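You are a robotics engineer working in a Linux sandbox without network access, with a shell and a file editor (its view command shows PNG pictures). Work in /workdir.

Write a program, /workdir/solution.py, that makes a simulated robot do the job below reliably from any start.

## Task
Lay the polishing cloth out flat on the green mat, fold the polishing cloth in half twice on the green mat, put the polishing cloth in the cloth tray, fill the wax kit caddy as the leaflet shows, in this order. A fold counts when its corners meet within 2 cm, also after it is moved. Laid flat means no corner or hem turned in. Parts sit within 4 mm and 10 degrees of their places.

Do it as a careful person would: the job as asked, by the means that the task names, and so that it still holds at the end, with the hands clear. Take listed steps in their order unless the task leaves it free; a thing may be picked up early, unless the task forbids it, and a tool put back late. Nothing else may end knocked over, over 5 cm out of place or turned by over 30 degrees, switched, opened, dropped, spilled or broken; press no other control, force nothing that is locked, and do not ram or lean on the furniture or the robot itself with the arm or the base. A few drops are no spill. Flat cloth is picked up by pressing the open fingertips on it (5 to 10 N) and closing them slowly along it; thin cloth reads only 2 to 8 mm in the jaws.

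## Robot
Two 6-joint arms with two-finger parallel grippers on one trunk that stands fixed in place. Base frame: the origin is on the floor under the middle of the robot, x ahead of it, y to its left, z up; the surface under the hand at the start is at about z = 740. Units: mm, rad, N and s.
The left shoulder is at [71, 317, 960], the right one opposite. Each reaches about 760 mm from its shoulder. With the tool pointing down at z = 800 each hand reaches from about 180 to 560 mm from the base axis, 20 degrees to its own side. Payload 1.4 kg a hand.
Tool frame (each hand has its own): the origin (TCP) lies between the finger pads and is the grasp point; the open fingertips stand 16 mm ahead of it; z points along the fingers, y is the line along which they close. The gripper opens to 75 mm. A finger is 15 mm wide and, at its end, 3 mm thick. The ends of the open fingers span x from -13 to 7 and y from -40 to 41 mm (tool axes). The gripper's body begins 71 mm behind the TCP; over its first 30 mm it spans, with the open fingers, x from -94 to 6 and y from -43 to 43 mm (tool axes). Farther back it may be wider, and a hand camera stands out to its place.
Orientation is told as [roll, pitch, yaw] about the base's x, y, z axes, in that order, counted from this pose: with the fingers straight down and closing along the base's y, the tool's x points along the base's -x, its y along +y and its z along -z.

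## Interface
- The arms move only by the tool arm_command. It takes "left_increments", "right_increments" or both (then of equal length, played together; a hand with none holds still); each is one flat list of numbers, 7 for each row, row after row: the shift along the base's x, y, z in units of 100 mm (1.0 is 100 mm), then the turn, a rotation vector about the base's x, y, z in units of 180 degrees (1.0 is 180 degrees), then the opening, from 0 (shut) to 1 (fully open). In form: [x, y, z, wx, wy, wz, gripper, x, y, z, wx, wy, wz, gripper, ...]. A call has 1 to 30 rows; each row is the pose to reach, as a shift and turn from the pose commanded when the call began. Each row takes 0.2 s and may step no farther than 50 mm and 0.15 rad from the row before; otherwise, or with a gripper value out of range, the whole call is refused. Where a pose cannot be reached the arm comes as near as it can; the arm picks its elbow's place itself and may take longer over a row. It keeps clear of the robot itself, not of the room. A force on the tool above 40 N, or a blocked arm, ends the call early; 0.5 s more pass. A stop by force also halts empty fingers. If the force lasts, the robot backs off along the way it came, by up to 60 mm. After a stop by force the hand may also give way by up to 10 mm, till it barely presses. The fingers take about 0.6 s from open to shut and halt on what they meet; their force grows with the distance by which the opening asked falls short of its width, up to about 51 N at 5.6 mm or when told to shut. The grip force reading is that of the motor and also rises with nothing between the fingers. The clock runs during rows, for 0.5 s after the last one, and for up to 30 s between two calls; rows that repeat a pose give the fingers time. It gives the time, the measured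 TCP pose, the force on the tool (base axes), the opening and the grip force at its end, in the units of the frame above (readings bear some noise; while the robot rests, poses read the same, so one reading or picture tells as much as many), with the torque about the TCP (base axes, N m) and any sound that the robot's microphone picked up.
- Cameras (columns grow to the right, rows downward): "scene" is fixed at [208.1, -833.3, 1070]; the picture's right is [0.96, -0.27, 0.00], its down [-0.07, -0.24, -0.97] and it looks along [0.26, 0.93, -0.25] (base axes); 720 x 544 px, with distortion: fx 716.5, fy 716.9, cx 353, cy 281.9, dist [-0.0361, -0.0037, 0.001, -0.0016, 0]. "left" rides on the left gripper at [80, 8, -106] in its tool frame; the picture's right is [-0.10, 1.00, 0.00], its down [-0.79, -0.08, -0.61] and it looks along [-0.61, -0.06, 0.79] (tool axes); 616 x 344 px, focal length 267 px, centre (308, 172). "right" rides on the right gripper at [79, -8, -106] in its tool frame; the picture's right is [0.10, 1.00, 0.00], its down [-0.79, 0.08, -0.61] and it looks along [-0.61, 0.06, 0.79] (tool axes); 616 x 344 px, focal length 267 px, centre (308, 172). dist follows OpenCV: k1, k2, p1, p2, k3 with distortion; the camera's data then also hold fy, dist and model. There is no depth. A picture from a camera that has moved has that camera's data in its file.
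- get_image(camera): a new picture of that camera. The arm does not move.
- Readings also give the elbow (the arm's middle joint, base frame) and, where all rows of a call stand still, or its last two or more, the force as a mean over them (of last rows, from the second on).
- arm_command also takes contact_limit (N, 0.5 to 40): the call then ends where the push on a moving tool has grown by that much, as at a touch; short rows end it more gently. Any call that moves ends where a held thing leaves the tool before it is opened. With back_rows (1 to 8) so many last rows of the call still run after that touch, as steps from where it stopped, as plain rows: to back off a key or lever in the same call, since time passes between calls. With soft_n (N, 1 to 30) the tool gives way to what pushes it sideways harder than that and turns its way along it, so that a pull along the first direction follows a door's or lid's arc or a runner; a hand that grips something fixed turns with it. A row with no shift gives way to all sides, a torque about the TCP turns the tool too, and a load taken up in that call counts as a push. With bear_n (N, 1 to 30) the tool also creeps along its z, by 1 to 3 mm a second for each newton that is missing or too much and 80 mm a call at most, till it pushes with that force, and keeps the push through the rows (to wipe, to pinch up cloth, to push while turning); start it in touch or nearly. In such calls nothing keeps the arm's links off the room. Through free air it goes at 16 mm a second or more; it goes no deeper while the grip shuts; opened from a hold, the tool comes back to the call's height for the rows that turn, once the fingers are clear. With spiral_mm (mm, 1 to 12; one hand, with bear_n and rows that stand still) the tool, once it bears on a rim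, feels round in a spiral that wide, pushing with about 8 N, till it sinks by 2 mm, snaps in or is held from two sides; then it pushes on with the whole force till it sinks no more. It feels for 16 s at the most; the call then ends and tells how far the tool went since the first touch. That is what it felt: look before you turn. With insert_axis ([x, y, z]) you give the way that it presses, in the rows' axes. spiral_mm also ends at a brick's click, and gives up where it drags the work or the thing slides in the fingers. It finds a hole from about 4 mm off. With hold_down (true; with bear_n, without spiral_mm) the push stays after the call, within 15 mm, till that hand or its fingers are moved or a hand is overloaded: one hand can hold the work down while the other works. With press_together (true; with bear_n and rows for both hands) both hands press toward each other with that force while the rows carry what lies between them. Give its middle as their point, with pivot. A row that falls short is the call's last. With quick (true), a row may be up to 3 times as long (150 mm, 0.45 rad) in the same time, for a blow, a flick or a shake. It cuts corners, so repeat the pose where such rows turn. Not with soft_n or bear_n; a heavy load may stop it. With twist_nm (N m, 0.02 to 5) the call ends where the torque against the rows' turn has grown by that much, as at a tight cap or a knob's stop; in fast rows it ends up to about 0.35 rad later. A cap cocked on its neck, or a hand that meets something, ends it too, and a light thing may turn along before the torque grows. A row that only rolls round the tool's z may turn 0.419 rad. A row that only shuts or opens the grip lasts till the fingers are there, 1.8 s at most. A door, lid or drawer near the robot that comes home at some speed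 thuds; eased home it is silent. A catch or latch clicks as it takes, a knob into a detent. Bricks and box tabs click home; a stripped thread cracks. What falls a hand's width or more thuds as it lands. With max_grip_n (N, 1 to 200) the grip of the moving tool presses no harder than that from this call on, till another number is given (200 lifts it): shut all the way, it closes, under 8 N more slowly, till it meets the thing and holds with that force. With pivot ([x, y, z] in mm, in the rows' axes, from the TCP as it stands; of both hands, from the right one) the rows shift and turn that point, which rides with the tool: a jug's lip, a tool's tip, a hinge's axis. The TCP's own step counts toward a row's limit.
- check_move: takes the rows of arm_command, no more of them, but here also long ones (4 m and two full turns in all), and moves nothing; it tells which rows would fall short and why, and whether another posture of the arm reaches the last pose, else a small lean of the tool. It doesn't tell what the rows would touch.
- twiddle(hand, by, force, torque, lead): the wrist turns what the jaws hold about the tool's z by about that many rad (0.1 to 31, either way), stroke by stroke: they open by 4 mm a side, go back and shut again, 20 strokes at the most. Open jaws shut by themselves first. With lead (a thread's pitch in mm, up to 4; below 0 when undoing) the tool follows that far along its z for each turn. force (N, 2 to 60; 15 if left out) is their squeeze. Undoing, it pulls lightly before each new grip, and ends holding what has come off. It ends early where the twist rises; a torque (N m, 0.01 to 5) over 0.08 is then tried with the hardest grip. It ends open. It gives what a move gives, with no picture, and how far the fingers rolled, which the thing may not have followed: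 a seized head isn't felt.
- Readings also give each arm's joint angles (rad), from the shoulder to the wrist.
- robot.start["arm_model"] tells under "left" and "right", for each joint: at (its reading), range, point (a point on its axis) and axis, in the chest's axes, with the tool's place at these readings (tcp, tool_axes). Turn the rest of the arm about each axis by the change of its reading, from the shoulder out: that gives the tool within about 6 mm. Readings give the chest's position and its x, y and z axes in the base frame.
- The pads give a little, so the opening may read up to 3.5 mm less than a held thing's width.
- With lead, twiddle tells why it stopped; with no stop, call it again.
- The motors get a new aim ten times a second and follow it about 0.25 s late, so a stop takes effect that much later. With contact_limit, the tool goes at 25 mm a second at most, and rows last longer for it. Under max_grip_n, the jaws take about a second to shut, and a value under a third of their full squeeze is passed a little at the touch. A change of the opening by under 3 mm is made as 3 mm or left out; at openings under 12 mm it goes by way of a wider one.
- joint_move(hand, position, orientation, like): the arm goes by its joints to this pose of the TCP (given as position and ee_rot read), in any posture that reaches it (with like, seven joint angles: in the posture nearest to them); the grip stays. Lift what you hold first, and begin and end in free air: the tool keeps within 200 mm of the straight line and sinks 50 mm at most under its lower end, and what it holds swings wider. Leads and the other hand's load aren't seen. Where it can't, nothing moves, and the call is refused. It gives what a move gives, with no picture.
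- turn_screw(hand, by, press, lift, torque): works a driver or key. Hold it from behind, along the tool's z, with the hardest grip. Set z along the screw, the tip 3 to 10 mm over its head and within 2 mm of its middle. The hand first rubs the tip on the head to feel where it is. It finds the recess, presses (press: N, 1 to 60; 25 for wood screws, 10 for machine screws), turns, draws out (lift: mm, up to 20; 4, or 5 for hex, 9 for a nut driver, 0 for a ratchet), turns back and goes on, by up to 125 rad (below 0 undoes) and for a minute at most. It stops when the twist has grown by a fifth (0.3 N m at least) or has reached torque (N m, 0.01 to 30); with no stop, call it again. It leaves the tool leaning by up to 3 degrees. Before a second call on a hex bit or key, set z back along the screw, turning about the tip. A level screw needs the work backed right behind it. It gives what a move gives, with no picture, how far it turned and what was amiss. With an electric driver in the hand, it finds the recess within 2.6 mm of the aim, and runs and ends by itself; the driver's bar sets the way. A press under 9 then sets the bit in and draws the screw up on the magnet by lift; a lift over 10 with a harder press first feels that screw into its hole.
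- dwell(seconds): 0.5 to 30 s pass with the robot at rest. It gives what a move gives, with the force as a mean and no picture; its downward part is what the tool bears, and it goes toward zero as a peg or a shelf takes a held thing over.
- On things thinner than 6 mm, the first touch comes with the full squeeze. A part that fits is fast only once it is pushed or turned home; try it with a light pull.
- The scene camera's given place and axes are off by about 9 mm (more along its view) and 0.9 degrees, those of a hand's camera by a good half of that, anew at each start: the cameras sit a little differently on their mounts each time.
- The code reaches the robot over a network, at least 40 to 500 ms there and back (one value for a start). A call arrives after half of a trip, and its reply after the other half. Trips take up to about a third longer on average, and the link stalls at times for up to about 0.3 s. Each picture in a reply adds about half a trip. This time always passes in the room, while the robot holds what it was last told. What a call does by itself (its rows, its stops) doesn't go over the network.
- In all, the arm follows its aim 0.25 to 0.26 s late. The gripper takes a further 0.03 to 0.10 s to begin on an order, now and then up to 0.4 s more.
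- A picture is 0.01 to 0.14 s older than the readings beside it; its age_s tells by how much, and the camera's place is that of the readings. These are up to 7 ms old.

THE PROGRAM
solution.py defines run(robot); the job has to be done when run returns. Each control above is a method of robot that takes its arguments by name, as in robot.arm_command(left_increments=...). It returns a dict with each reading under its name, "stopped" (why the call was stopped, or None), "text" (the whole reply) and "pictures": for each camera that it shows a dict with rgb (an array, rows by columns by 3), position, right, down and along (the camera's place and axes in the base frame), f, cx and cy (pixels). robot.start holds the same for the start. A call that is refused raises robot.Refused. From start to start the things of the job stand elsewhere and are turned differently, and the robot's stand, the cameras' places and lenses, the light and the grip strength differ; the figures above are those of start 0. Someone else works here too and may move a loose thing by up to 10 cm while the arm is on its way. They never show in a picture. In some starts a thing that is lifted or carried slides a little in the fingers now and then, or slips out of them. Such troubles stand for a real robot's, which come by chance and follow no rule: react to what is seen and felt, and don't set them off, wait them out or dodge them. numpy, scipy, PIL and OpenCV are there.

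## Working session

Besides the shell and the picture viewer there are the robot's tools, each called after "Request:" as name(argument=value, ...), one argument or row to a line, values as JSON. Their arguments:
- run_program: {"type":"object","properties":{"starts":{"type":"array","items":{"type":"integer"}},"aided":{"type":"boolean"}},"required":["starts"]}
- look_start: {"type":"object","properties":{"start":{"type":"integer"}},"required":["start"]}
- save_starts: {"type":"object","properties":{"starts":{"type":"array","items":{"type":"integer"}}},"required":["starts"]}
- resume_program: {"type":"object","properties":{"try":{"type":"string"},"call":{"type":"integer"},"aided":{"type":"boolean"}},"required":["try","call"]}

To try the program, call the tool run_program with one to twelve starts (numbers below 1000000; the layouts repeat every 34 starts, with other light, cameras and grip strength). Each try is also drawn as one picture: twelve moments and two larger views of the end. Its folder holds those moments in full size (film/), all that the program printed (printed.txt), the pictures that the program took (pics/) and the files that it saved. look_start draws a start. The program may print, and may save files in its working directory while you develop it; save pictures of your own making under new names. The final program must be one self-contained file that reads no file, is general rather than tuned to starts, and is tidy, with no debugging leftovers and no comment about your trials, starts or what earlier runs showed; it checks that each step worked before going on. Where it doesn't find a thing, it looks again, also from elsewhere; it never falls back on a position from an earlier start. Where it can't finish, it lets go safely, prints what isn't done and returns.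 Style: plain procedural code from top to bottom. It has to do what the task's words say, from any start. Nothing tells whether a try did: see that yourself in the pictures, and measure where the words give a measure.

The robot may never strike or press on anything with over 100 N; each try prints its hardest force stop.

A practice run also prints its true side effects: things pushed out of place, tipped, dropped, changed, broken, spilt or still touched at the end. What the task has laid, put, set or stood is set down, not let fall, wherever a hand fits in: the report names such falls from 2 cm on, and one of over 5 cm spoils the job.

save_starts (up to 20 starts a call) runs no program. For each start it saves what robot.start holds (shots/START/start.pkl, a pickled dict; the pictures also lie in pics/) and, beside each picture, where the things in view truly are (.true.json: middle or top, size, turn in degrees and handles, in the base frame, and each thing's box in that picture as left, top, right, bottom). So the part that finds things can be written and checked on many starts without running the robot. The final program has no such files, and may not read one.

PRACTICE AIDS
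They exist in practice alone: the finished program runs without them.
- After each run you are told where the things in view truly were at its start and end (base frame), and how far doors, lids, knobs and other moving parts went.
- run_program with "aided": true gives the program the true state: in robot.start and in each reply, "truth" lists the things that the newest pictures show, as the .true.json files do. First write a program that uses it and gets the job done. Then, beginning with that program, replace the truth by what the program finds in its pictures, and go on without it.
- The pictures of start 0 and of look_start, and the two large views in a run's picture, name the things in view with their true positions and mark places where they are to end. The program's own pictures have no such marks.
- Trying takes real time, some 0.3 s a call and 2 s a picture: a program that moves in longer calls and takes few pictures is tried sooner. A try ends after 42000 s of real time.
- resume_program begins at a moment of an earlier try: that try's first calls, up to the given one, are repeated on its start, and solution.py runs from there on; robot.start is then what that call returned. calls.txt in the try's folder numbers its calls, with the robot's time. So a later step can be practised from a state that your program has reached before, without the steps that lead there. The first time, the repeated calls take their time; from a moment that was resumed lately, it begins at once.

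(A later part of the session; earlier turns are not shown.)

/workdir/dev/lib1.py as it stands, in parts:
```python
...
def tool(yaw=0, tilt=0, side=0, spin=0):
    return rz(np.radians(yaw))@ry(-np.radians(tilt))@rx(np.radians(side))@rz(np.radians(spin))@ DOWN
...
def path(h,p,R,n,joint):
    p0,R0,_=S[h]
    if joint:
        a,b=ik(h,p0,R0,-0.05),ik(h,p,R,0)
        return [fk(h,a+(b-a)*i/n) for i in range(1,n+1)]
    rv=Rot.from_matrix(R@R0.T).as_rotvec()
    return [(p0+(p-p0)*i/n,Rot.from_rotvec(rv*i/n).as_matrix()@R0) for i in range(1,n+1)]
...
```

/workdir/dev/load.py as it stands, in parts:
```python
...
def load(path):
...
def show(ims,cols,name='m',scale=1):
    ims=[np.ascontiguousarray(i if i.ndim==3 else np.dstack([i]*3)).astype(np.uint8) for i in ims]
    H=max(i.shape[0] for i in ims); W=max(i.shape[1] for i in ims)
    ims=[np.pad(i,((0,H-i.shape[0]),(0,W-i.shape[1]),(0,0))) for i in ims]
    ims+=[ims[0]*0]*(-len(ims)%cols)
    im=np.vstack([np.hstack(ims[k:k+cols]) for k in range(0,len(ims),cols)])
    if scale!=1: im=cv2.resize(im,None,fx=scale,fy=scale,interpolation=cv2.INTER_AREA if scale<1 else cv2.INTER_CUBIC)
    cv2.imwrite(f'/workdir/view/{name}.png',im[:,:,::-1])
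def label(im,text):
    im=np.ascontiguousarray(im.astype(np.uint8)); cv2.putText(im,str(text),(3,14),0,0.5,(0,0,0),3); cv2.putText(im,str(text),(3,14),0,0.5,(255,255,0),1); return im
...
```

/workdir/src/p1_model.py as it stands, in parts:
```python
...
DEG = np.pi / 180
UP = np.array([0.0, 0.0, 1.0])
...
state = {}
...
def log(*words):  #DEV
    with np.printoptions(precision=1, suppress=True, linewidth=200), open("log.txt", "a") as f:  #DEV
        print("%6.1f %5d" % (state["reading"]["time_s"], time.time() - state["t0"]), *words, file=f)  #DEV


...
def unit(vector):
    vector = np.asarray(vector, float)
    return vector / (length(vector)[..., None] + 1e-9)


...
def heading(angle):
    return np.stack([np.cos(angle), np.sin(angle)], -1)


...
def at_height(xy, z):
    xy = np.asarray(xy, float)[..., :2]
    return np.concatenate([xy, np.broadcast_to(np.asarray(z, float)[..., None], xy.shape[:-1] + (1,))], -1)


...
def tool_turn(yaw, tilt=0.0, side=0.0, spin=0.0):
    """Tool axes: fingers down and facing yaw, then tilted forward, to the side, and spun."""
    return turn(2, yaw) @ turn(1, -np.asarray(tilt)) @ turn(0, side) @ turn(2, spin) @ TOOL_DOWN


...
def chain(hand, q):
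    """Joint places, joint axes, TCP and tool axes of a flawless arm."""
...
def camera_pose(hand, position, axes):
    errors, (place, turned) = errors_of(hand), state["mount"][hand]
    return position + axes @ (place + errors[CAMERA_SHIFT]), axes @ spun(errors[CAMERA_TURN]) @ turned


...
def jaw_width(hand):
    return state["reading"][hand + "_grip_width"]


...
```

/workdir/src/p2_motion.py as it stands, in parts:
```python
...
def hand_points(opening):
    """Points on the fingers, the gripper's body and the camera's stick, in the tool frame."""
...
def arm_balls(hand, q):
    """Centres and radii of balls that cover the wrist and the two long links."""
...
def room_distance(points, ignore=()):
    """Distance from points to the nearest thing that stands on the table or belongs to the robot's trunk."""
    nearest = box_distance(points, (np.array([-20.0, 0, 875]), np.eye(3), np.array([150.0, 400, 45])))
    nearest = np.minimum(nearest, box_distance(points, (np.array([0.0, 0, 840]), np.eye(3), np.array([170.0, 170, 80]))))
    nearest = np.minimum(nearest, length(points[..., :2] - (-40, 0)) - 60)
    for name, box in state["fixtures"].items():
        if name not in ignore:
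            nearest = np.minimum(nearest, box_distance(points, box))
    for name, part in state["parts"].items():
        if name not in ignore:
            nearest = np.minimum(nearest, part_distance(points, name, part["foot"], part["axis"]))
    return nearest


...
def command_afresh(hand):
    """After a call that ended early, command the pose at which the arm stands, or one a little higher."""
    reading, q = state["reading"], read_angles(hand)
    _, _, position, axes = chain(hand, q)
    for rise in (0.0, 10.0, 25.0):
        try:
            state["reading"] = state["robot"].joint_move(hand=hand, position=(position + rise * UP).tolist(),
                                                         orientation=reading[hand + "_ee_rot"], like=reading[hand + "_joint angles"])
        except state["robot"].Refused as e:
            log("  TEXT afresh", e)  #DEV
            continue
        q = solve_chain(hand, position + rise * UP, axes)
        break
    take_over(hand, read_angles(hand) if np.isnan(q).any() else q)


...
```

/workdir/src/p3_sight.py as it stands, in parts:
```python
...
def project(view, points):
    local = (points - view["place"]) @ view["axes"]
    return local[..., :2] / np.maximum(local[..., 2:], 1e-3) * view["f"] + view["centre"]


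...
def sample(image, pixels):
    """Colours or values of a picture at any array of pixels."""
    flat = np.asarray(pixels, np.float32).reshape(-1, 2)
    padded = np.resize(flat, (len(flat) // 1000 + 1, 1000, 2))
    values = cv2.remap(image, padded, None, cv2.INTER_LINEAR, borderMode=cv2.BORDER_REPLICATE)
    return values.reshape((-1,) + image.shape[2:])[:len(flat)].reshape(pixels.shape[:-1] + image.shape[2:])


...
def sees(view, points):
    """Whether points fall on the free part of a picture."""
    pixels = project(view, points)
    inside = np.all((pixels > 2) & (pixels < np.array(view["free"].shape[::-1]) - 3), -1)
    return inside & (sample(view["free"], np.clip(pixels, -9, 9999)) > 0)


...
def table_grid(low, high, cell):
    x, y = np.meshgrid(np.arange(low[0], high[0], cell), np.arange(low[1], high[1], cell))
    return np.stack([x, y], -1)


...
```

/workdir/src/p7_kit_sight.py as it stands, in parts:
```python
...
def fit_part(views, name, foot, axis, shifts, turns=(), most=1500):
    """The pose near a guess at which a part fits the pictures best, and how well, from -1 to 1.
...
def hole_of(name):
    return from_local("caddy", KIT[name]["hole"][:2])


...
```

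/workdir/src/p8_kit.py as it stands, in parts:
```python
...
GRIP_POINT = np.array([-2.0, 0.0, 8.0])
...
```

```bash
cd /workdir/runs; echo == 37; awk '$1>58' 032_start37/log.txt | grep -v "settle\|  TEXT\|mat points\|picture\|caddy points" | cut -c1-175 | head -60; echo == 45;  grep -h "brush\|FAILED\|TEXT" 032_start45/log.txt | awk '$1>150' | cut -c1-150 | head -40
```

```text
== 37
  58.6   165   left 6 rows to [698.2 463.9 852.7] off [ 2.3  0.1 -1.6] F [4.7, 1.8, -1.2] w 22.8  
  58.6   165 GRIPPED polish bottle width 22.8 force 33.5 off [ 6.  -0.6  3.4]
  60.3   171   left 4 rows to [698.2 463.9 906.7] off [ 1.3  2.1 -8.7] F [4.4, 1.5, 0.8] w 0.0 stopped in row 4 (left hand): the held thing left the tool; the commanded pose i
  61.7   174   left 3 rows to [699.8 464.8 897.7] off [-2.7 -3.7 -7.8] F [1.7, 0.4, 0.4] w 45.6  
  62.5   176   left 1 rows to [699.7 464.8 897.6] off [-2.6 -3.7 -7.7] F [0.6, 0.0, -1.0] w 45.6  
  62.5   176 TAKEN polish bottle False
  62.5   176 FAILED polish bottle stopped in row 4 (left hand): the held thing left the tool; the commanded pose is now the measured one 45.6
  66.7   187   left 17 rows to [ 533.6  460.6 1053.8] off [ -2.2  -3.6 -12.1] F [8.5, 6.3, 2.3] w 74.9  
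  66.7   189    part polish bottle [(0.64, [269.0, 322.0], 1), (0.14, [243.0, 312.0], 0), (0.12, [238.0, 317.0], 0)]
  66.7   189 GRIP polish bottle cost 4.2 ('tilt', 49, 'clear', 21)
  71.7   318   left 17 rows to [645.2 453.5 892. ] off [-2.4 -1.5 -1.8] F [-5.7, -3.0, 0.5] w 46.7  
  71.7   329 SEEN polish bottle match 0.55 shift [-3.2 -2.7  0. ]
  77.8   332   left 2 rows to [668.1 455.4 869.1] off [-2.6 -2.9 -1.6] F [-10.6, -2.3, 0.3] w 46.7  
  79.0   334   left 3 rows to [686.7 458.7 852.7] off [-1.8 -2.3 -0.2] F [-10.7, -3.6, 0.0] w 46.7  
  83.2   345   left 6 rows to [686.7 458.7 852.7] off [ 2.  -1.2 -0.9] F [-4.3, -1.3, 0.3] w 22.8  
  83.2   345 GRIPPED polish bottle width 22.8 force 33.7 off [ 1.9 -0.7  1.3]
  84.6   351   left 4 rows to [686.7 458.7 906.7] off [ -8.8  -5.2 -28.5] F [-3.0, -0.2, -4.5] w 22.8  
  84.6   351 TAKEN polish bottle True
  86.9   359   left 8 rows to [488.8 511.9 912.4] off [ -9.2  -7.5 -19.2] F [7.0, 2.4, -1.0] w 22.8  
  86.9   360 HELD polish bottle match 0.48 foot shift [ 2.5  3.  -0.1] along -1.8 turn [-1.1  1.3  1.3]
  86.9   360 HELD polish bottle match 0.52 foot shift [ 4.1  2.3 -0.3] along -2.9 turn [-0.6  3.6  0.8]
  86.9   360     caddy share 0.90
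  89.1   368   left 5 rows to [480.4 526.1 888.6] off [-2.7 -5.1 -3.9] F [-1.4, -1.6, 2.6] w 22.8  
  89.1   368 SINK polish bottle foot [-10.3   1.6] z 776.1 lean [-5.5  9.5]
  93.5   508   left 19 rows to [483.4 510.3 865. ] off [-4.   2.7 -2.8] F [-2.8, 0.4, 0.1] w 22.8  
  93.5   508 SINK polish bottle foot [-1.1 12.4] z 751.6 lean [-5.5  9.5]
  94.9   514   left 4 rows to [483.8 510.6 850.8] off [ 0.1  3.3 10.2] F [-2.5, 0.5, 7.3] w 22.8  
  94.9   514 SINK polish bottle foot [1.4 6.2] z 750.4 lean [-5.5  9.5]
  94.9   519 HELD polish bottle match 0.52 foot shift [ 3.9  0.9 -1.5] along -1.9 turn [-0.2  1.5  0.2]
  94.9   519 HELD polish bottle match 0.54 foot shift [ 7.7  0.5 -3.5] along -3.5 turn [ 0.  7. -0.]
  98.2   527   left 6 rows to [488.7 511.7 912.4] off [ -9.1  -5.9 -20.2] F [0.8, -0.1, -4.6] w 22.8  
  99.2   530   left 1 rows to [488.7 511.7 912.4] off [ -9.4  -5.1 -20.2] F [0.0, 0.6, -3.1] w 22.8  
  99.2   532 HELD polish bottle match 0.47 foot shift [3.  0.8 0. ] along -2.3 turn [-0.1  1.6  0.1]
  99.2   532 HELD polish bottle match 0.50 foot shift [4.1 1.4 1. ] along -3.7 turn [-0.5  6.1  0.6]
  99.2   532     caddy share 0.81
 101.7   539   left 5 rows to [496.6 497.5 888.6] off [ -5.2  -4.  -10.1] F [0.8, 1.2, 2.4] w 22.8  
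 101.7   539 SINK polish bottle foot [-2.7 10.1] z 769.9 lean [ 5.5 -9.5]
 106.9   561   left 19 rows to [484.1 511.1 868.9] off [ 1.3 -2.9 -6.4] F [1.3, -0.4, 0.8] w 22.8  
 106.9   561 SINK polish bottle foot [-5.1  5.4] z 751.9 lean [ 5.5 -9.5]
 108.4   567   left 4 rows to [484.6 511.4 854.7] off [ 2.  -1.8  7.7] F [-1.0, 0.3, 7.0] w 22.8  
 108.4   567 SINK polish bottle foot [-2.6  2.8] z 751.9 lean [ 5.5 -9.5]
 108.4   573 HELD polish bottle match 0.47 foot shift [ 3.4  0.9 -0.8] along -2.1 turn [-0.2  1.6  0.2]
 108.4   573 HELD polish bottle match 0.52 foot shift [ 4.2  1.  -1.1] along -2.4 turn [-0.2  3.6  0.2]
 111.5   581   left 5 rows to [488.3 511.9 912.4] off [ -8.8  -6.4 -19.6] F [1.9, 0.4, -2.4] w 22.8  
 112.5   585   left 1 rows to [488.3 511.9 912.4] off [ -9.   -5.9 -19.2] F [1.1, -0.1, -3.9] w 22.8  
 112.5   586 HELD polish bottle match 0.45 foot shift [2.9 0.9 0.2] along -2.3 turn [-0.1  1.5  0.2]
 112.5   587 HELD polish bottle match 0.48 foot shift [1.4 1.1 2.7] along -2.8 turn [-0.2  2.3  0.2]
 112.5   587     caddy share 0.82
 114.9   597   left 5 rows to [476.5 499.9 887.2] off [ -5.5  -2.6 -11. ] F [1.9, 1.8, 0.0] w 22.8  
 114.9   597 SINK polish bottle foot [-1.9  4.9] z 768.3 lean [-7.8 -7.8]
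 120.6  1032   left 19 rows to [484.1 510.  869.4] off [-2.1 -3.2 -2.4] F [-4.1, -2.7, 2.0] w 22.8  
 120.6  1036 SINK polish bottle foot [-6.6  8.7] z 756.4 lean [-7.8 -7.8]
 152.0  1157   left 4 rows to [484.7 510.2 855.1] off [ 1.4  0.9 11.2] F [-3.2, -1.9, 8.2] w 22.8  
 152.0  1157 SINK polish bottle foot [-0.1  2.6] z 755.8 lean [-7.8 -7.8]
 154.9  1169   left 7 rows to [482.2 508.9 851.7] off [ 9.6  5.1 15.6] F [3.9, 2.0, 3.6] w 22.8  
 154.9  1169 SINK polish bottle foot [ 4.5 -4.8] z 757.0 lean [-7.8 -7.8]
 154.9  1172 HELD polish bottle match 0.31 foot shift [ 5.3  3.1 -2.1] along -2.6 turn [-1.1  3.6  1.3]
 154.9  1172 HELD polish bottle match 0.32 foot shift [ 13.9   1.5 -11.8] along -2.7 turn [-0.4 14.   0.4]
 157.8  1182   left 6 rows to [488.2 511.6 912.4] off [ -9.7  -5.2 -20.2] F [0.2, 1.1, -6.3] w 22.8  
 158.9  1187   left 1 rows to [488.2 511.6 912.4] off [ -9.5  -5.6 -20.6] F [0.2, 0.4, -4.0] w 22.8  
== 45
 257.4  1548 GRIP detailing brush cost 1.8 ('tilt', 35, 'clear', 77)
 261.5  1561 SEEN detailing brush match 0.89 shift [1.3 1.5 0. ]
 272.1  1593 GRIPPED detailing brush width 22.5 force 37.9 off [-2.3 -0.4 -0.1]
 273.9  1600 TAKEN detailing brush True
 278.5  1621 HELD detailing brush match 0.89 foot shift [ 4.   0.5 -7.4] along 3.8 turn [-0.1  2.1  0.1]
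 278.5  1621 HELD detailing brush match 0.89 foot shift [ 8.7  0.4 -6.9] along 0.5 turn [-0.1  5.8  0.1]
 283.3  1644 HELD detailing brush match 0.90 foot shift [-0.4  0.2 -2.3] along 2.0 turn [-0.  -0.2  0. ]
 283.3  1644 HELD detailing brush match 0.89 foot shift [ 1.3  0.1 -1.2] along 0.0 turn [ 0.   0.8 -0. ]
 288.9  1664 HELD detailing brush match 0.87 foot shift [ 1.6  0.4 -3.8] along 1.8 turn [-0.2  1.2  0.2]
 288.9  1664 HELD detailing brush match 0.87 foot shift [ 3.5  0.5 -3.2] along 0.0 turn [-0.2  2.2  0.1]
 292.1  1674 SINK detailing brush foot [-5.9  1. ] z 780.5 lean [-10.   17.3]
 297.0  1696 SINK detailing brush foot [ 6.8 -9.1] z 770.6 lean [-10.   17.3]
 301.0  1715 HELD detailing brush match 0.87 foot shift [-0.2  0.1 -2.2] along 1.7 turn [-0.  0.  0.]
 301.0  1715 HELD detailing brush match 0.87 foot shift [ 2.3  0.1 -2.2] along 0.0 turn [-0.   1.4  0. ]
 304.2  1725 SINK detailing brush foot [5.8 0. ] z 773.8 lean [ -0. -20.]
 309.0  1744 SINK detailing brush foot [-0.4  1.4] z 769.5 lean [ -0. -20.]
 312.2  1760 HELD detailing brush match 0.89 foot shift [-1.1  0.2 -1.6] along 1.9 turn [-0.  -0.6  0. ]
 312.2  1760 HELD detailing brush match 0.89 foot shift [ 1.3  0.1 -1.2] along -0.0 turn [-0.   0.8  0. ]
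 315.5  1769 SINK detailing brush foot [2.2 4.6] z 782.4 lean [19.3  5.2]
 321.0  1794 SINK detailing brush foot [ -3.1 -14.7] z 770.1 lean [19.3  5.2]
 324.4  1809 HELD detailing brush match 0.89 foot shift [-1.6  0.2 -1.6] along 2.3 turn [-0.1 -1.1  0.1]
 324.4  1809 HELD detailing brush match 0.89 foot shift [ 1.6  0.2 -1.6] along -0.0 turn [-0.1  1.   0.1]
 327.5  1818 SINK detailing brush foot [-5.3 -1.2] z 778.4 lean [-19.3   5.2]
 332.5  1834 SINK detailing brush foot [1.6 8.9] z 754.6 lean [-19.3   5.2]
 335.0  1843 SINK detailing brush foot [1.5 6.3] z 748.0 lean [-19.3   5.2]
 335.0  1846 HELD detailing brush match 0.89 foot shift [ 0.7  0.  -3.8] along 2.1 turn [-0.   0.3  0. ]
 335.0  1846 HELD detailing brush match 0.89 foot shift [ 2.5 -0.  -2.8] along 0.1 turn [ 0.   1.7 -0. ]
 341.2  1865 SEATED detailing brush match 0.00 off [ -1.5  -0.2 -18.3]
 346.0  1876 SEATED detailing brush match -0.51 off [ -5.3  -2.8 -49.2]
 349.2  1884 SEATED detailing brush match 0.22 off [ -9.2  -0.3 -18. ]
 349.2  1884 FAILED detailing brush stopped in row 4 (left hand): the held thing left the tool; the commanded pose is now the measured one 74.9
 356.2  1900    part detailing brush [(0.44, [84.0, 501.0], 1), (0.23, [137.0, 460.0], 0), (0.2, [105.0, 496.0], 0)]
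 359.8  1910    part detailing brush [(0.45, [84.0, 501.0], 1), (0.2, [105.0, 496.0], 0), (0.2, [71.0, 535.0], 0)]
 363.1  1919    part detailing brush [(0.51, [82.0, 505.0], 1), (0.21, [83.0, 499.0], 1), (0.1, [146.0, 476.0], 0)]
 363.1  1919 GRIP detailing brush cost 0.4 ('tilt', 21, 'clear', 29)
 369.6  1934 SEEN detailing brush match -0.03 shift [-0.9 -3.6  0. ]
 369.6  1934 TAKEN detailing brush False
 369.6  1934 FAILED detailing brush stopped in row 4 (left hand): the held thing left the tool; the commanded pose is now the measured one 45.9
 378.9  1959    part detailing brush [(0.15, [90.0, 499.0], 1), (-0.05, [232.0, 371.0], 0), (-0.05, [267.0, 455.0], 0)]
 382.6  1969    part detailing brush [(0.26, [92.0, 502.0], 1), (0.0, [89.0, 500.0], 1), (-0.05, [264.0, 395.0], 0)]
```

```bash
cd /workdir/runs; grep -H "TEXT stopped" 032*/log.txt | cut -c1-110; grep -H "FOUND" 032*/log.txt | awk '{gsub(/[\[\]]/," "); n=NF; if ($(n)^2+$(n-1)^2>64) print}' | cut -c1-100; grep -H "MISSING\|FAILED" 032_start{63,38,43,60,61,56,48}/log.txt | grep -v "\[\]" | cut -c1-100; grep -h -B3 "FAILED" 032_start61/log.txt | cut -c1-140 | head -20; cd ../dev; cat > v19.py <<'E'
# whole pictures at given sim times: RUN t1,t2,... [RUN t1,...]
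from load import *
import sys,re
ims=[]
for run,ts in zip(sys.argv[1::2],sys.argv[2::2]):
    d=pickle.load(open(f'/workdir/runs/{run}/views.pkl','rb')); V={v['number']:v for v in d['views']}
    T={int(m.group(2)):float(m.group(1)) for m in (re.match(r'\s*([\d.]+)\s+\d+\s+picture (\d+)',l) for l in open(f'/workdir/runs/{run}/log.txt')) if m}
    for t in ts.split(','):
        n=min(T,key=lambda k:abs(T[k]-float(t))); ims.append(label(V[n]['rgb'][:290,110:510],f"{run[4:]} #{n} {T[n]}"))
show(ims,4)
E
python3 v19.py 032_start45 278.5,335,341.2,346 032_start34 357,377,416,428 032_start42 421,446.9,450.4,453 032_start37 86.9,94.9,154.9,190
```

```text
032_start34/log.txt:  68.7   205   TEXT stopped in row 4 (left hand): the held thing left the tool; the comman
032_start37/log.txt:  60.3   171   TEXT stopped in row 4 (left hand): the held thing left the tool; the comman
032_start45/log.txt:  77.9   227   TEXT stopped in row 4 (left hand): the held thing left the tool; the comman
032_start34/log.txt:  57.4   172 FOUND car wax tin  -77.2 142.7 
032_start60/log.txt:  71.6   325 MISSING ['waxing pad', 'buffing pad']
032_start61/log.txt:  81.3   348 FAILED polish bottle None 46.1
032_start61/log.txt:  98.9   514 FAILED polish bottle None 46.1
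032_start61/log.txt: 118.6   565 FAILED polish bottle None 46.1
032_start61/log.txt: 138.1   618 FAILED polish bottle None 46.1
032_start56/log.txt:  65.8   315 MISSING ['waxing pad', 'buffing pad']
  81.3   348   picture 22 left
  81.3   348 SEEN polish bottle match 0.14 shift [4.7 4.3 0. ]
  81.3   348 TAKEN polish bottle False
  81.3   348 FAILED polish bottle None 46.1
--
  98.1   512   left 1 rows to [295.8 326.7 878.1] off [ 5.   5.2 22.9] F [0.1, 1.2, 1.5] w 46.1  [('left hand out of reach, approached as fa
  98.1   512   TEXT None ["left hand out of reach, approached as far as the arm can: row 1 (row 1: the arm would meet the robot's body; shor
  98.9   514 TAKEN polish bottle False
  98.9   514 FAILED polish bottle None 46.1
--
 117.7   563   left 1 rows to [296.2 327.9 878.1] off [ 4.3  4.4 22.2] F [0.3, 0.9, 1.3] w 46.1  [('left hand out of reach, approached as fa
 117.7   563   TEXT None ["left hand out of reach, approached as far as the arm can: row 1 (row 1: the arm would meet the robot's body; shor
 118.6   565 TAKEN polish bottle False
 118.6   565 FAILED polish bottle None 46.1
--
 137.1   615   left 1 rows to [296.6 326.4 878.1] off [ 4.   5.9 20.6] F [0.0, -2.3, 0.2] w 46.1  [('left hand out of reach, approached as f
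 137.1   615   TEXT None ["left hand out of reach, approached as far as the arm can: row 1 (row 1: the arm would meet the robot's body; shor
 138.1   618 TAKEN polish bottle False
 138.1   618 FAILED polish bottle None 46.1
```

View /workdir/view/m.png

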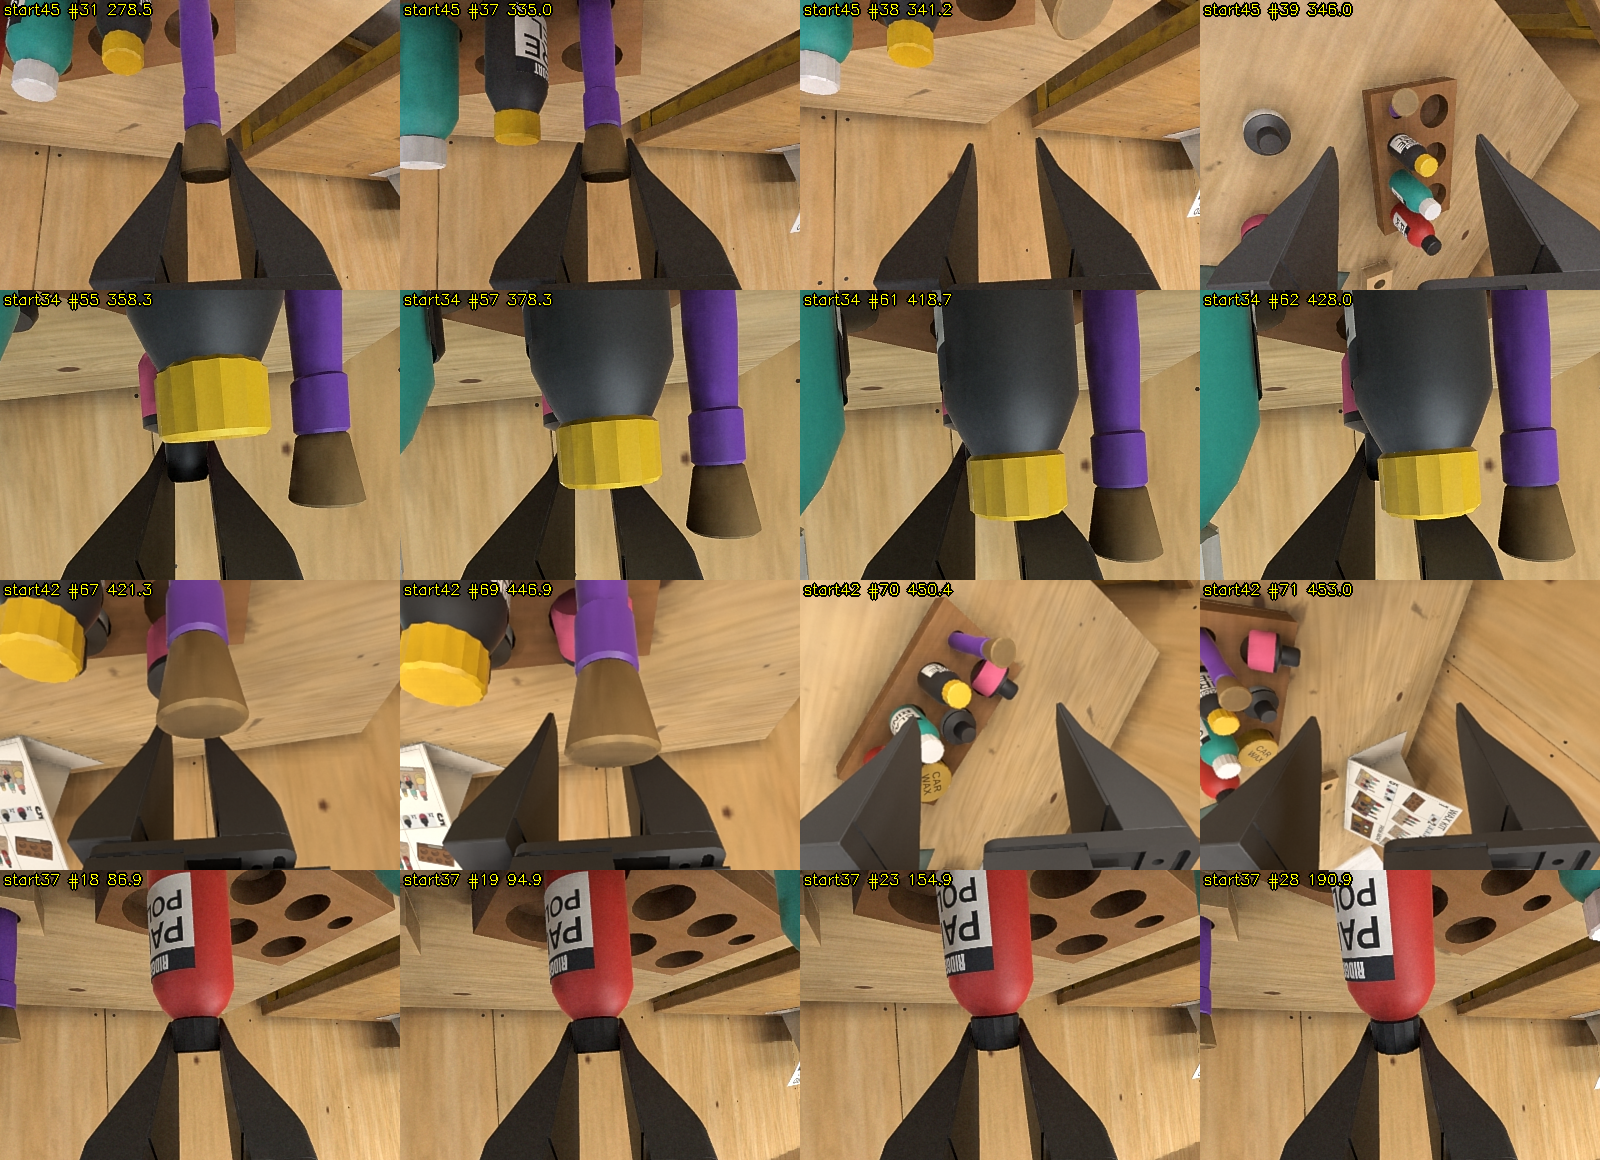

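```bash
cd /workdir/dev; cat > v20.py <<'E'
from load import *
import re
ims=[]
def rect(v,foot,axis,lo=-8,hi=132):
    side=unit(np.cross(axis,v['place']-foot-60*axis))
    h,r=np.meshgrid(np.arange(hi,lo,-1/6),np.arange(-22,22,1/6),indexing='ij')
    px=project(v,foot+h[...,None]*axis+r[...,None]*side)
    im=sample(v['rgb'],px); im[~np.all((px>0)&(px<(615,343)),-1)]=0
    im=np.ascontiguousarray((255*(im/255.)**0.65).astype(np.uint8))
    for k in range(0,130,10): cv2.putText(im,str(k),(2,int((hi-k)*6)),0,0.4,(0,0,0),1); im[int((hi-k)*6),::8]=0
    for rr in (-10,-5,0,5,10): im[::10,int((rr+22)*6)]=(0,255,0)
    return im
for run,ns in (('032_start34',(46,47,48,62)),('032_start35',(44,47))):
    V={v['number']:v for v in load(run)}
    foot=at_height(hole_of('detailing brush'),748); state['parts']={}; state['seated']=['detailing brush']; S.log=lambda *w:None
    for n in ns:
        if n in V and sees(V[n],foot+60*UP):
            f,a,m=fit_part([V[n]],'detailing brush',foot,UP,3*np.eye(3)[:2]); ims.append(label(rect(V[n],f,a),f"{run[9:]} {n}"))
for run in ('032_start42','032_start34','032_start35'):
    V={v['number']:v for v in load(run)}; n=0
    for line in open(f'/workdir/runs/{run}/log.txt'):
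        m=re.search(r'picture (\d+)',line)
        if m: n=int(m.group(1))
        m=re.search(r"GRIP detailing.*'tilt', (-?\d+)",line)
        if m: tilt=int(m.group(1))
        if 'HELD detailing' in line: break
    v=V[n]; tool=v["axes"]@camera_pose("left",np.zeros(3),np.eye(3))[1].T; pos=v["place"]-camera_pose("left",np.zeros(3),tool)[0]
    axis=tool_turn(0.,tilt*DEG)[2]; foot=GRIP_POINT-115*axis
    ims.append(label(rect(v,pos+tool@foot,tool@axis),f"held {run[9:]} {n} t{tilt}"))
show(ims[:7],7,scale=0.88)
E
python3 v20.py; grep -h "TEXT" ../runs/032_start61/log.txt | head -1 | cut -c1-400; grep -h "GRIP " ../runs/032_start61/log.txt | head -2; grep -l check_move *.py ../src/*.py; grep -h "TEXT" ../runs/0[12]*/log.txt | grep -o "row [0-9]*: the arm would meet[^;]*" | sed 's/row [0-9]*: //' | sort | uniq -c
```

```text
  96.4   386   TEXT None ["left hand out of reach, approached as far as the arm can: row 16 (row 16: the arm would meet the robot's body; short by 25.0 mm and 0.0 rad)"]
  70.8   337 GRIP polish bottle cost 8.6 ('tilt', 62, 'clear', 63)
  90.8   374 GRIP polish bottle cost 8.4 ('tilt', 62, 'clear', 48)
e1.py
e11.py
e12.py
     84 the arm would meet the other arm
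     55 the arm would meet the robot's body
```

View /workdir/view/m.png

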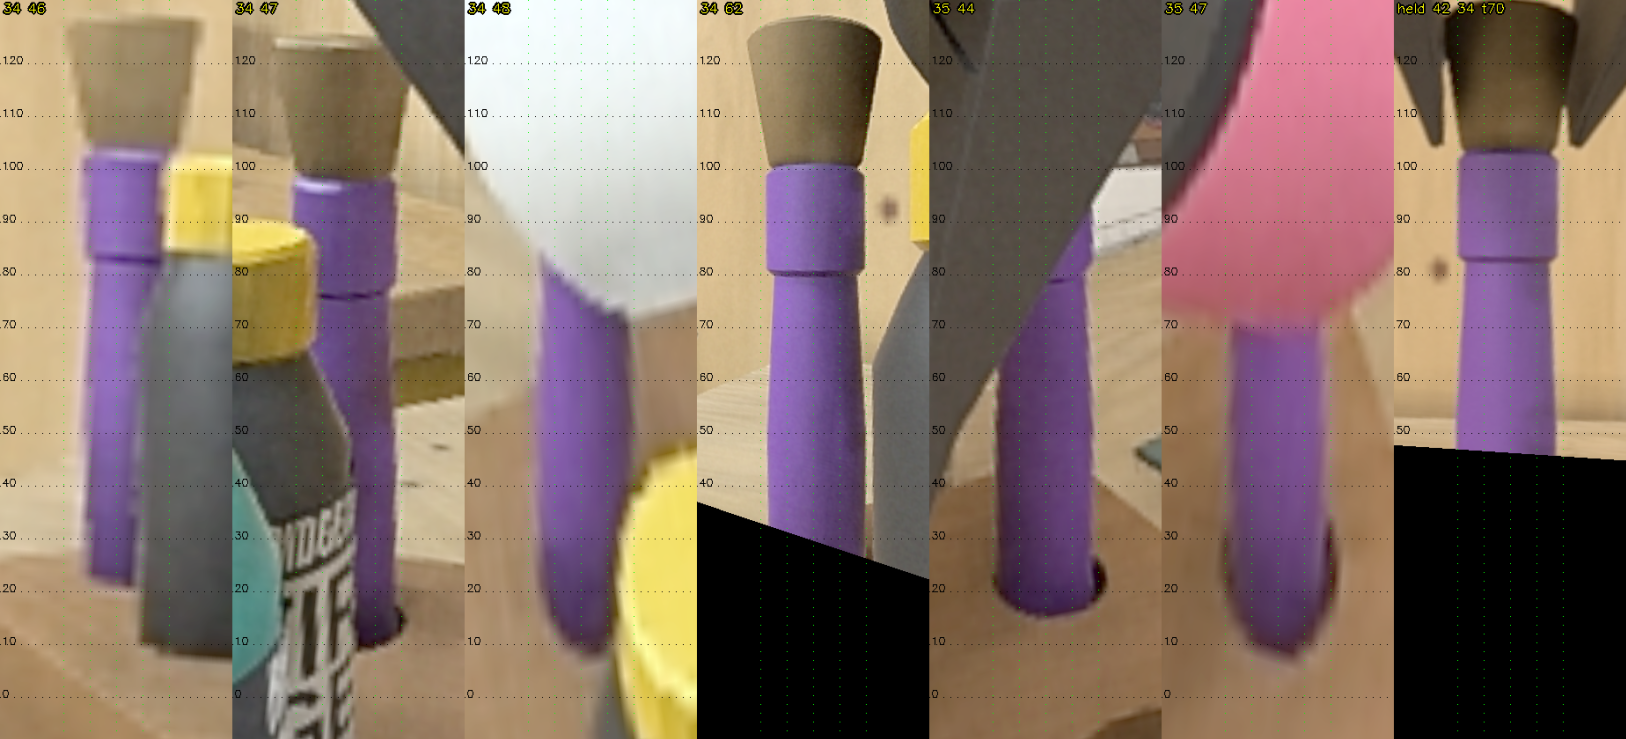

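```bash
cd /workdir/dev; cat > v21.py <<'E'
from load import *
import sys
V={v['number']:v for v in load('032_start45')}
foot=at_height(hole_of('detailing brush'),748); ims=[]
for n in (39,40,41,42,43,44,45,46):
    v=V[n]
    if not sees(v,foot+22*UP): continue
    c=project(v,foot+60*UP); k=4.; W,H=390,390
    im=np.ascontiguousarray(sample(v['rgb'],table_grid((0,0),(W,H),1)/k+c-np.array([W,H])/2/k))
    for h,r in ((22,10.2),(125,12.5)):
        for q in (project(v,at_height(foot[:2]+r*heading(np.linspace(0,6.28,24)),748+h))-c)*k+np.array([W,H])/2: cv2.circle(im,tuple(np.int32(q)),1,(0,255,0),-1)
    ims.append(label(im,f"{n} {(v['place']-foot).round()}"))
im=cv2.imread(sorted(glob.glob('/workdir/runs/032_start45/film/*'))[-1])[:,:,::-1]; print(sorted(os.listdir('/workdir/runs/032_start45/film')),im.shape)
show(ims[:4],4)
E
python3 v21.py; python3 - <<'E'
import sys; sys.path.insert(0,'/workdir/dev')
from load import *
load('032_start34')
import re
# refused poses near the body in older runs
out=[]
for f in sorted(glob.glob('/workdir/runs/0[12]*/views.pkl')):
    L=open(f.replace('views.pkl','log.txt')).read()
    if "meet the robot's body" not in L or int(f.split('/')[-2][:3])<17: continue
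    d=pickle.load(open(f,'rb'))
    for aim,r,opt in d.get('calls',[]):
        for k,v in r.items():
            if 'out of reach' in k and "robot's body" in str(v):
                h=k.split()[0]; a=r[h+'_joint angles']; sg=1 if h=='left' else -1
                q=np.array([-sg*a[0],a[1],a[3],a[4],sg*(a[5]-np.pi/2),sg*a[6]])
                state['parts']={}; state['fixtures']={}; state['estimate']=state['estimate']*0
                pl,_,p,R=chain(h,q); pts=p+hand_points(r[h+'_grip_width'])@R.T; g=room_distance(pts); c,rad=arm_balls(h,q); gb=room_distance(c[:8])-rad[:8]
                out.append((f.split('/')[-2],h,p.round().tolist(),int(g.min()),pts[g.argmin()].round().tolist(),int(gb.min()),int(gb.argmin()),c[gb.argmin()].round().tolist()))
    del d
for o in out[:24]: print(*o)
E
```

```text
['00_0s.png', '01_19s.png', '02_48s.png', '03_67s.png', '04_85s.png', '05_104s.png', '06_188s.png', '07_226s.png', '08_268s.png', '09_315s.png', '10_398s.png', '11_460s.png'] (400, 640, 3)
017_start2 right [243.0, 20.0, 789.0] -13 [156.0, 73.0, 865.0] 21 1 [241.0, 102.0, 940.0]
017_start2 left [212.0, 277.0, 785.0] 21 [189.0, 180.0, 913.0] 30 1 [207.0, 325.0, 950.0]
017_start2 right [206.0, 38.0, 784.0] -8 [162.0, 31.0, 857.0] 2 1 [214.0, 76.0, 952.0]
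017_start6 right [317.0, -114.0, 758.0] 7 [178.0, -121.0, 840.0] 74 2 [289.0, -133.0, 963.0]
017_start6 right [317.0, -112.0, 758.0] 7 [177.0, -121.0, 840.0] 74 2 [289.0, -133.0, 963.0]
017_start6 right [317.0, -111.0, 758.0] 7 [177.0, -120.0, 840.0] 74 2 [289.0, -133.0, 963.0]
017_start6 right [318.0, -108.0, 759.0] 7 [178.0, -118.0, 840.0] 73 2 [288.0, -132.0, 964.0]
017_start6 right [197.0, -125.0, 793.0] -10 [159.0, -123.0, 870.0] 6 1 [219.0, -66.0, 953.0]
018_start2 left [235.0, 306.0, 761.0] 39 [169.0, 225.0, 859.0] 38 1 [220.0, 271.0, 928.0]
018_start2 left [229.0, 304.0, 761.0] 40 [170.0, 216.0, 858.0] 34 1 [216.0, 265.0, 928.0]
018_start2 right [228.0, -8.0, 763.0] 3 [173.0, 84.0, 858.0] 2 1 [223.0, 39.0, 928.0]
019_start11 right [234.0, -89.0, 758.0] -25 [142.0, -144.0, 847.0] 35 1 [257.0, -65.0, 927.0]
019_start11 right [234.0, -89.0, 758.0] -25 [142.0, -144.0, 847.0] 35 1 [257.0, -65.0, 927.0]
019_start11 left [179.0, 252.0, 765.0] -37 [92.0, 256.0, 874.0] 45 1 [245.0, 233.0, 923.0]
019_start11 right [234.0, -89.0, 758.0] -25 [141.0, -145.0, 847.0] 35 1 [257.0, -65.0, 927.0]
019_start11 left [178.0, 253.0, 800.0] 11 [132.0, 239.0, 931.0] 76 1 [291.0, 214.0, 924.0]
019_start2 right [238.0, -24.0, 761.0] 4 [175.0, -120.0, 876.0] 6 1 [227.0, 11.0, 929.0]
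019_start2 right [238.0, -24.0, 761.0] 4 [175.0, -120.0, 876.0] 6 1 [227.0, 11.0, 929.0]
019_start2 left [267.0, 312.0, 759.0] 20 [150.0, 335.0, 869.0] 105 1 [288.0, 319.0, 930.0]
019_start2 right [238.0, -24.0, 761.0] 4 [175.0, -120.0, 876.0] 6 1 [227.0, 11.0, 929.0]
019_start2 left [192.0, 316.0, 798.0] -7 [114.0, 336.0, 912.0] 90 1 [269.0, 318.0, 951.0]
019_start2 right [236.0, -25.0, 762.0] -13 [157.0, -105.0, 878.0] 24 1 [246.0, 4.0, 932.0]
019_start2 left [239.0, 290.0, 760.0] 0 [129.0, 272.0, 877.0] 87 1 [270.0, 291.0, 929.0]
019_start2 right [236.0, -25.0, 762.0] -13 [157.0, -106.0, 879.0] 24 1 [246.0, 4.0, 932.0]
```

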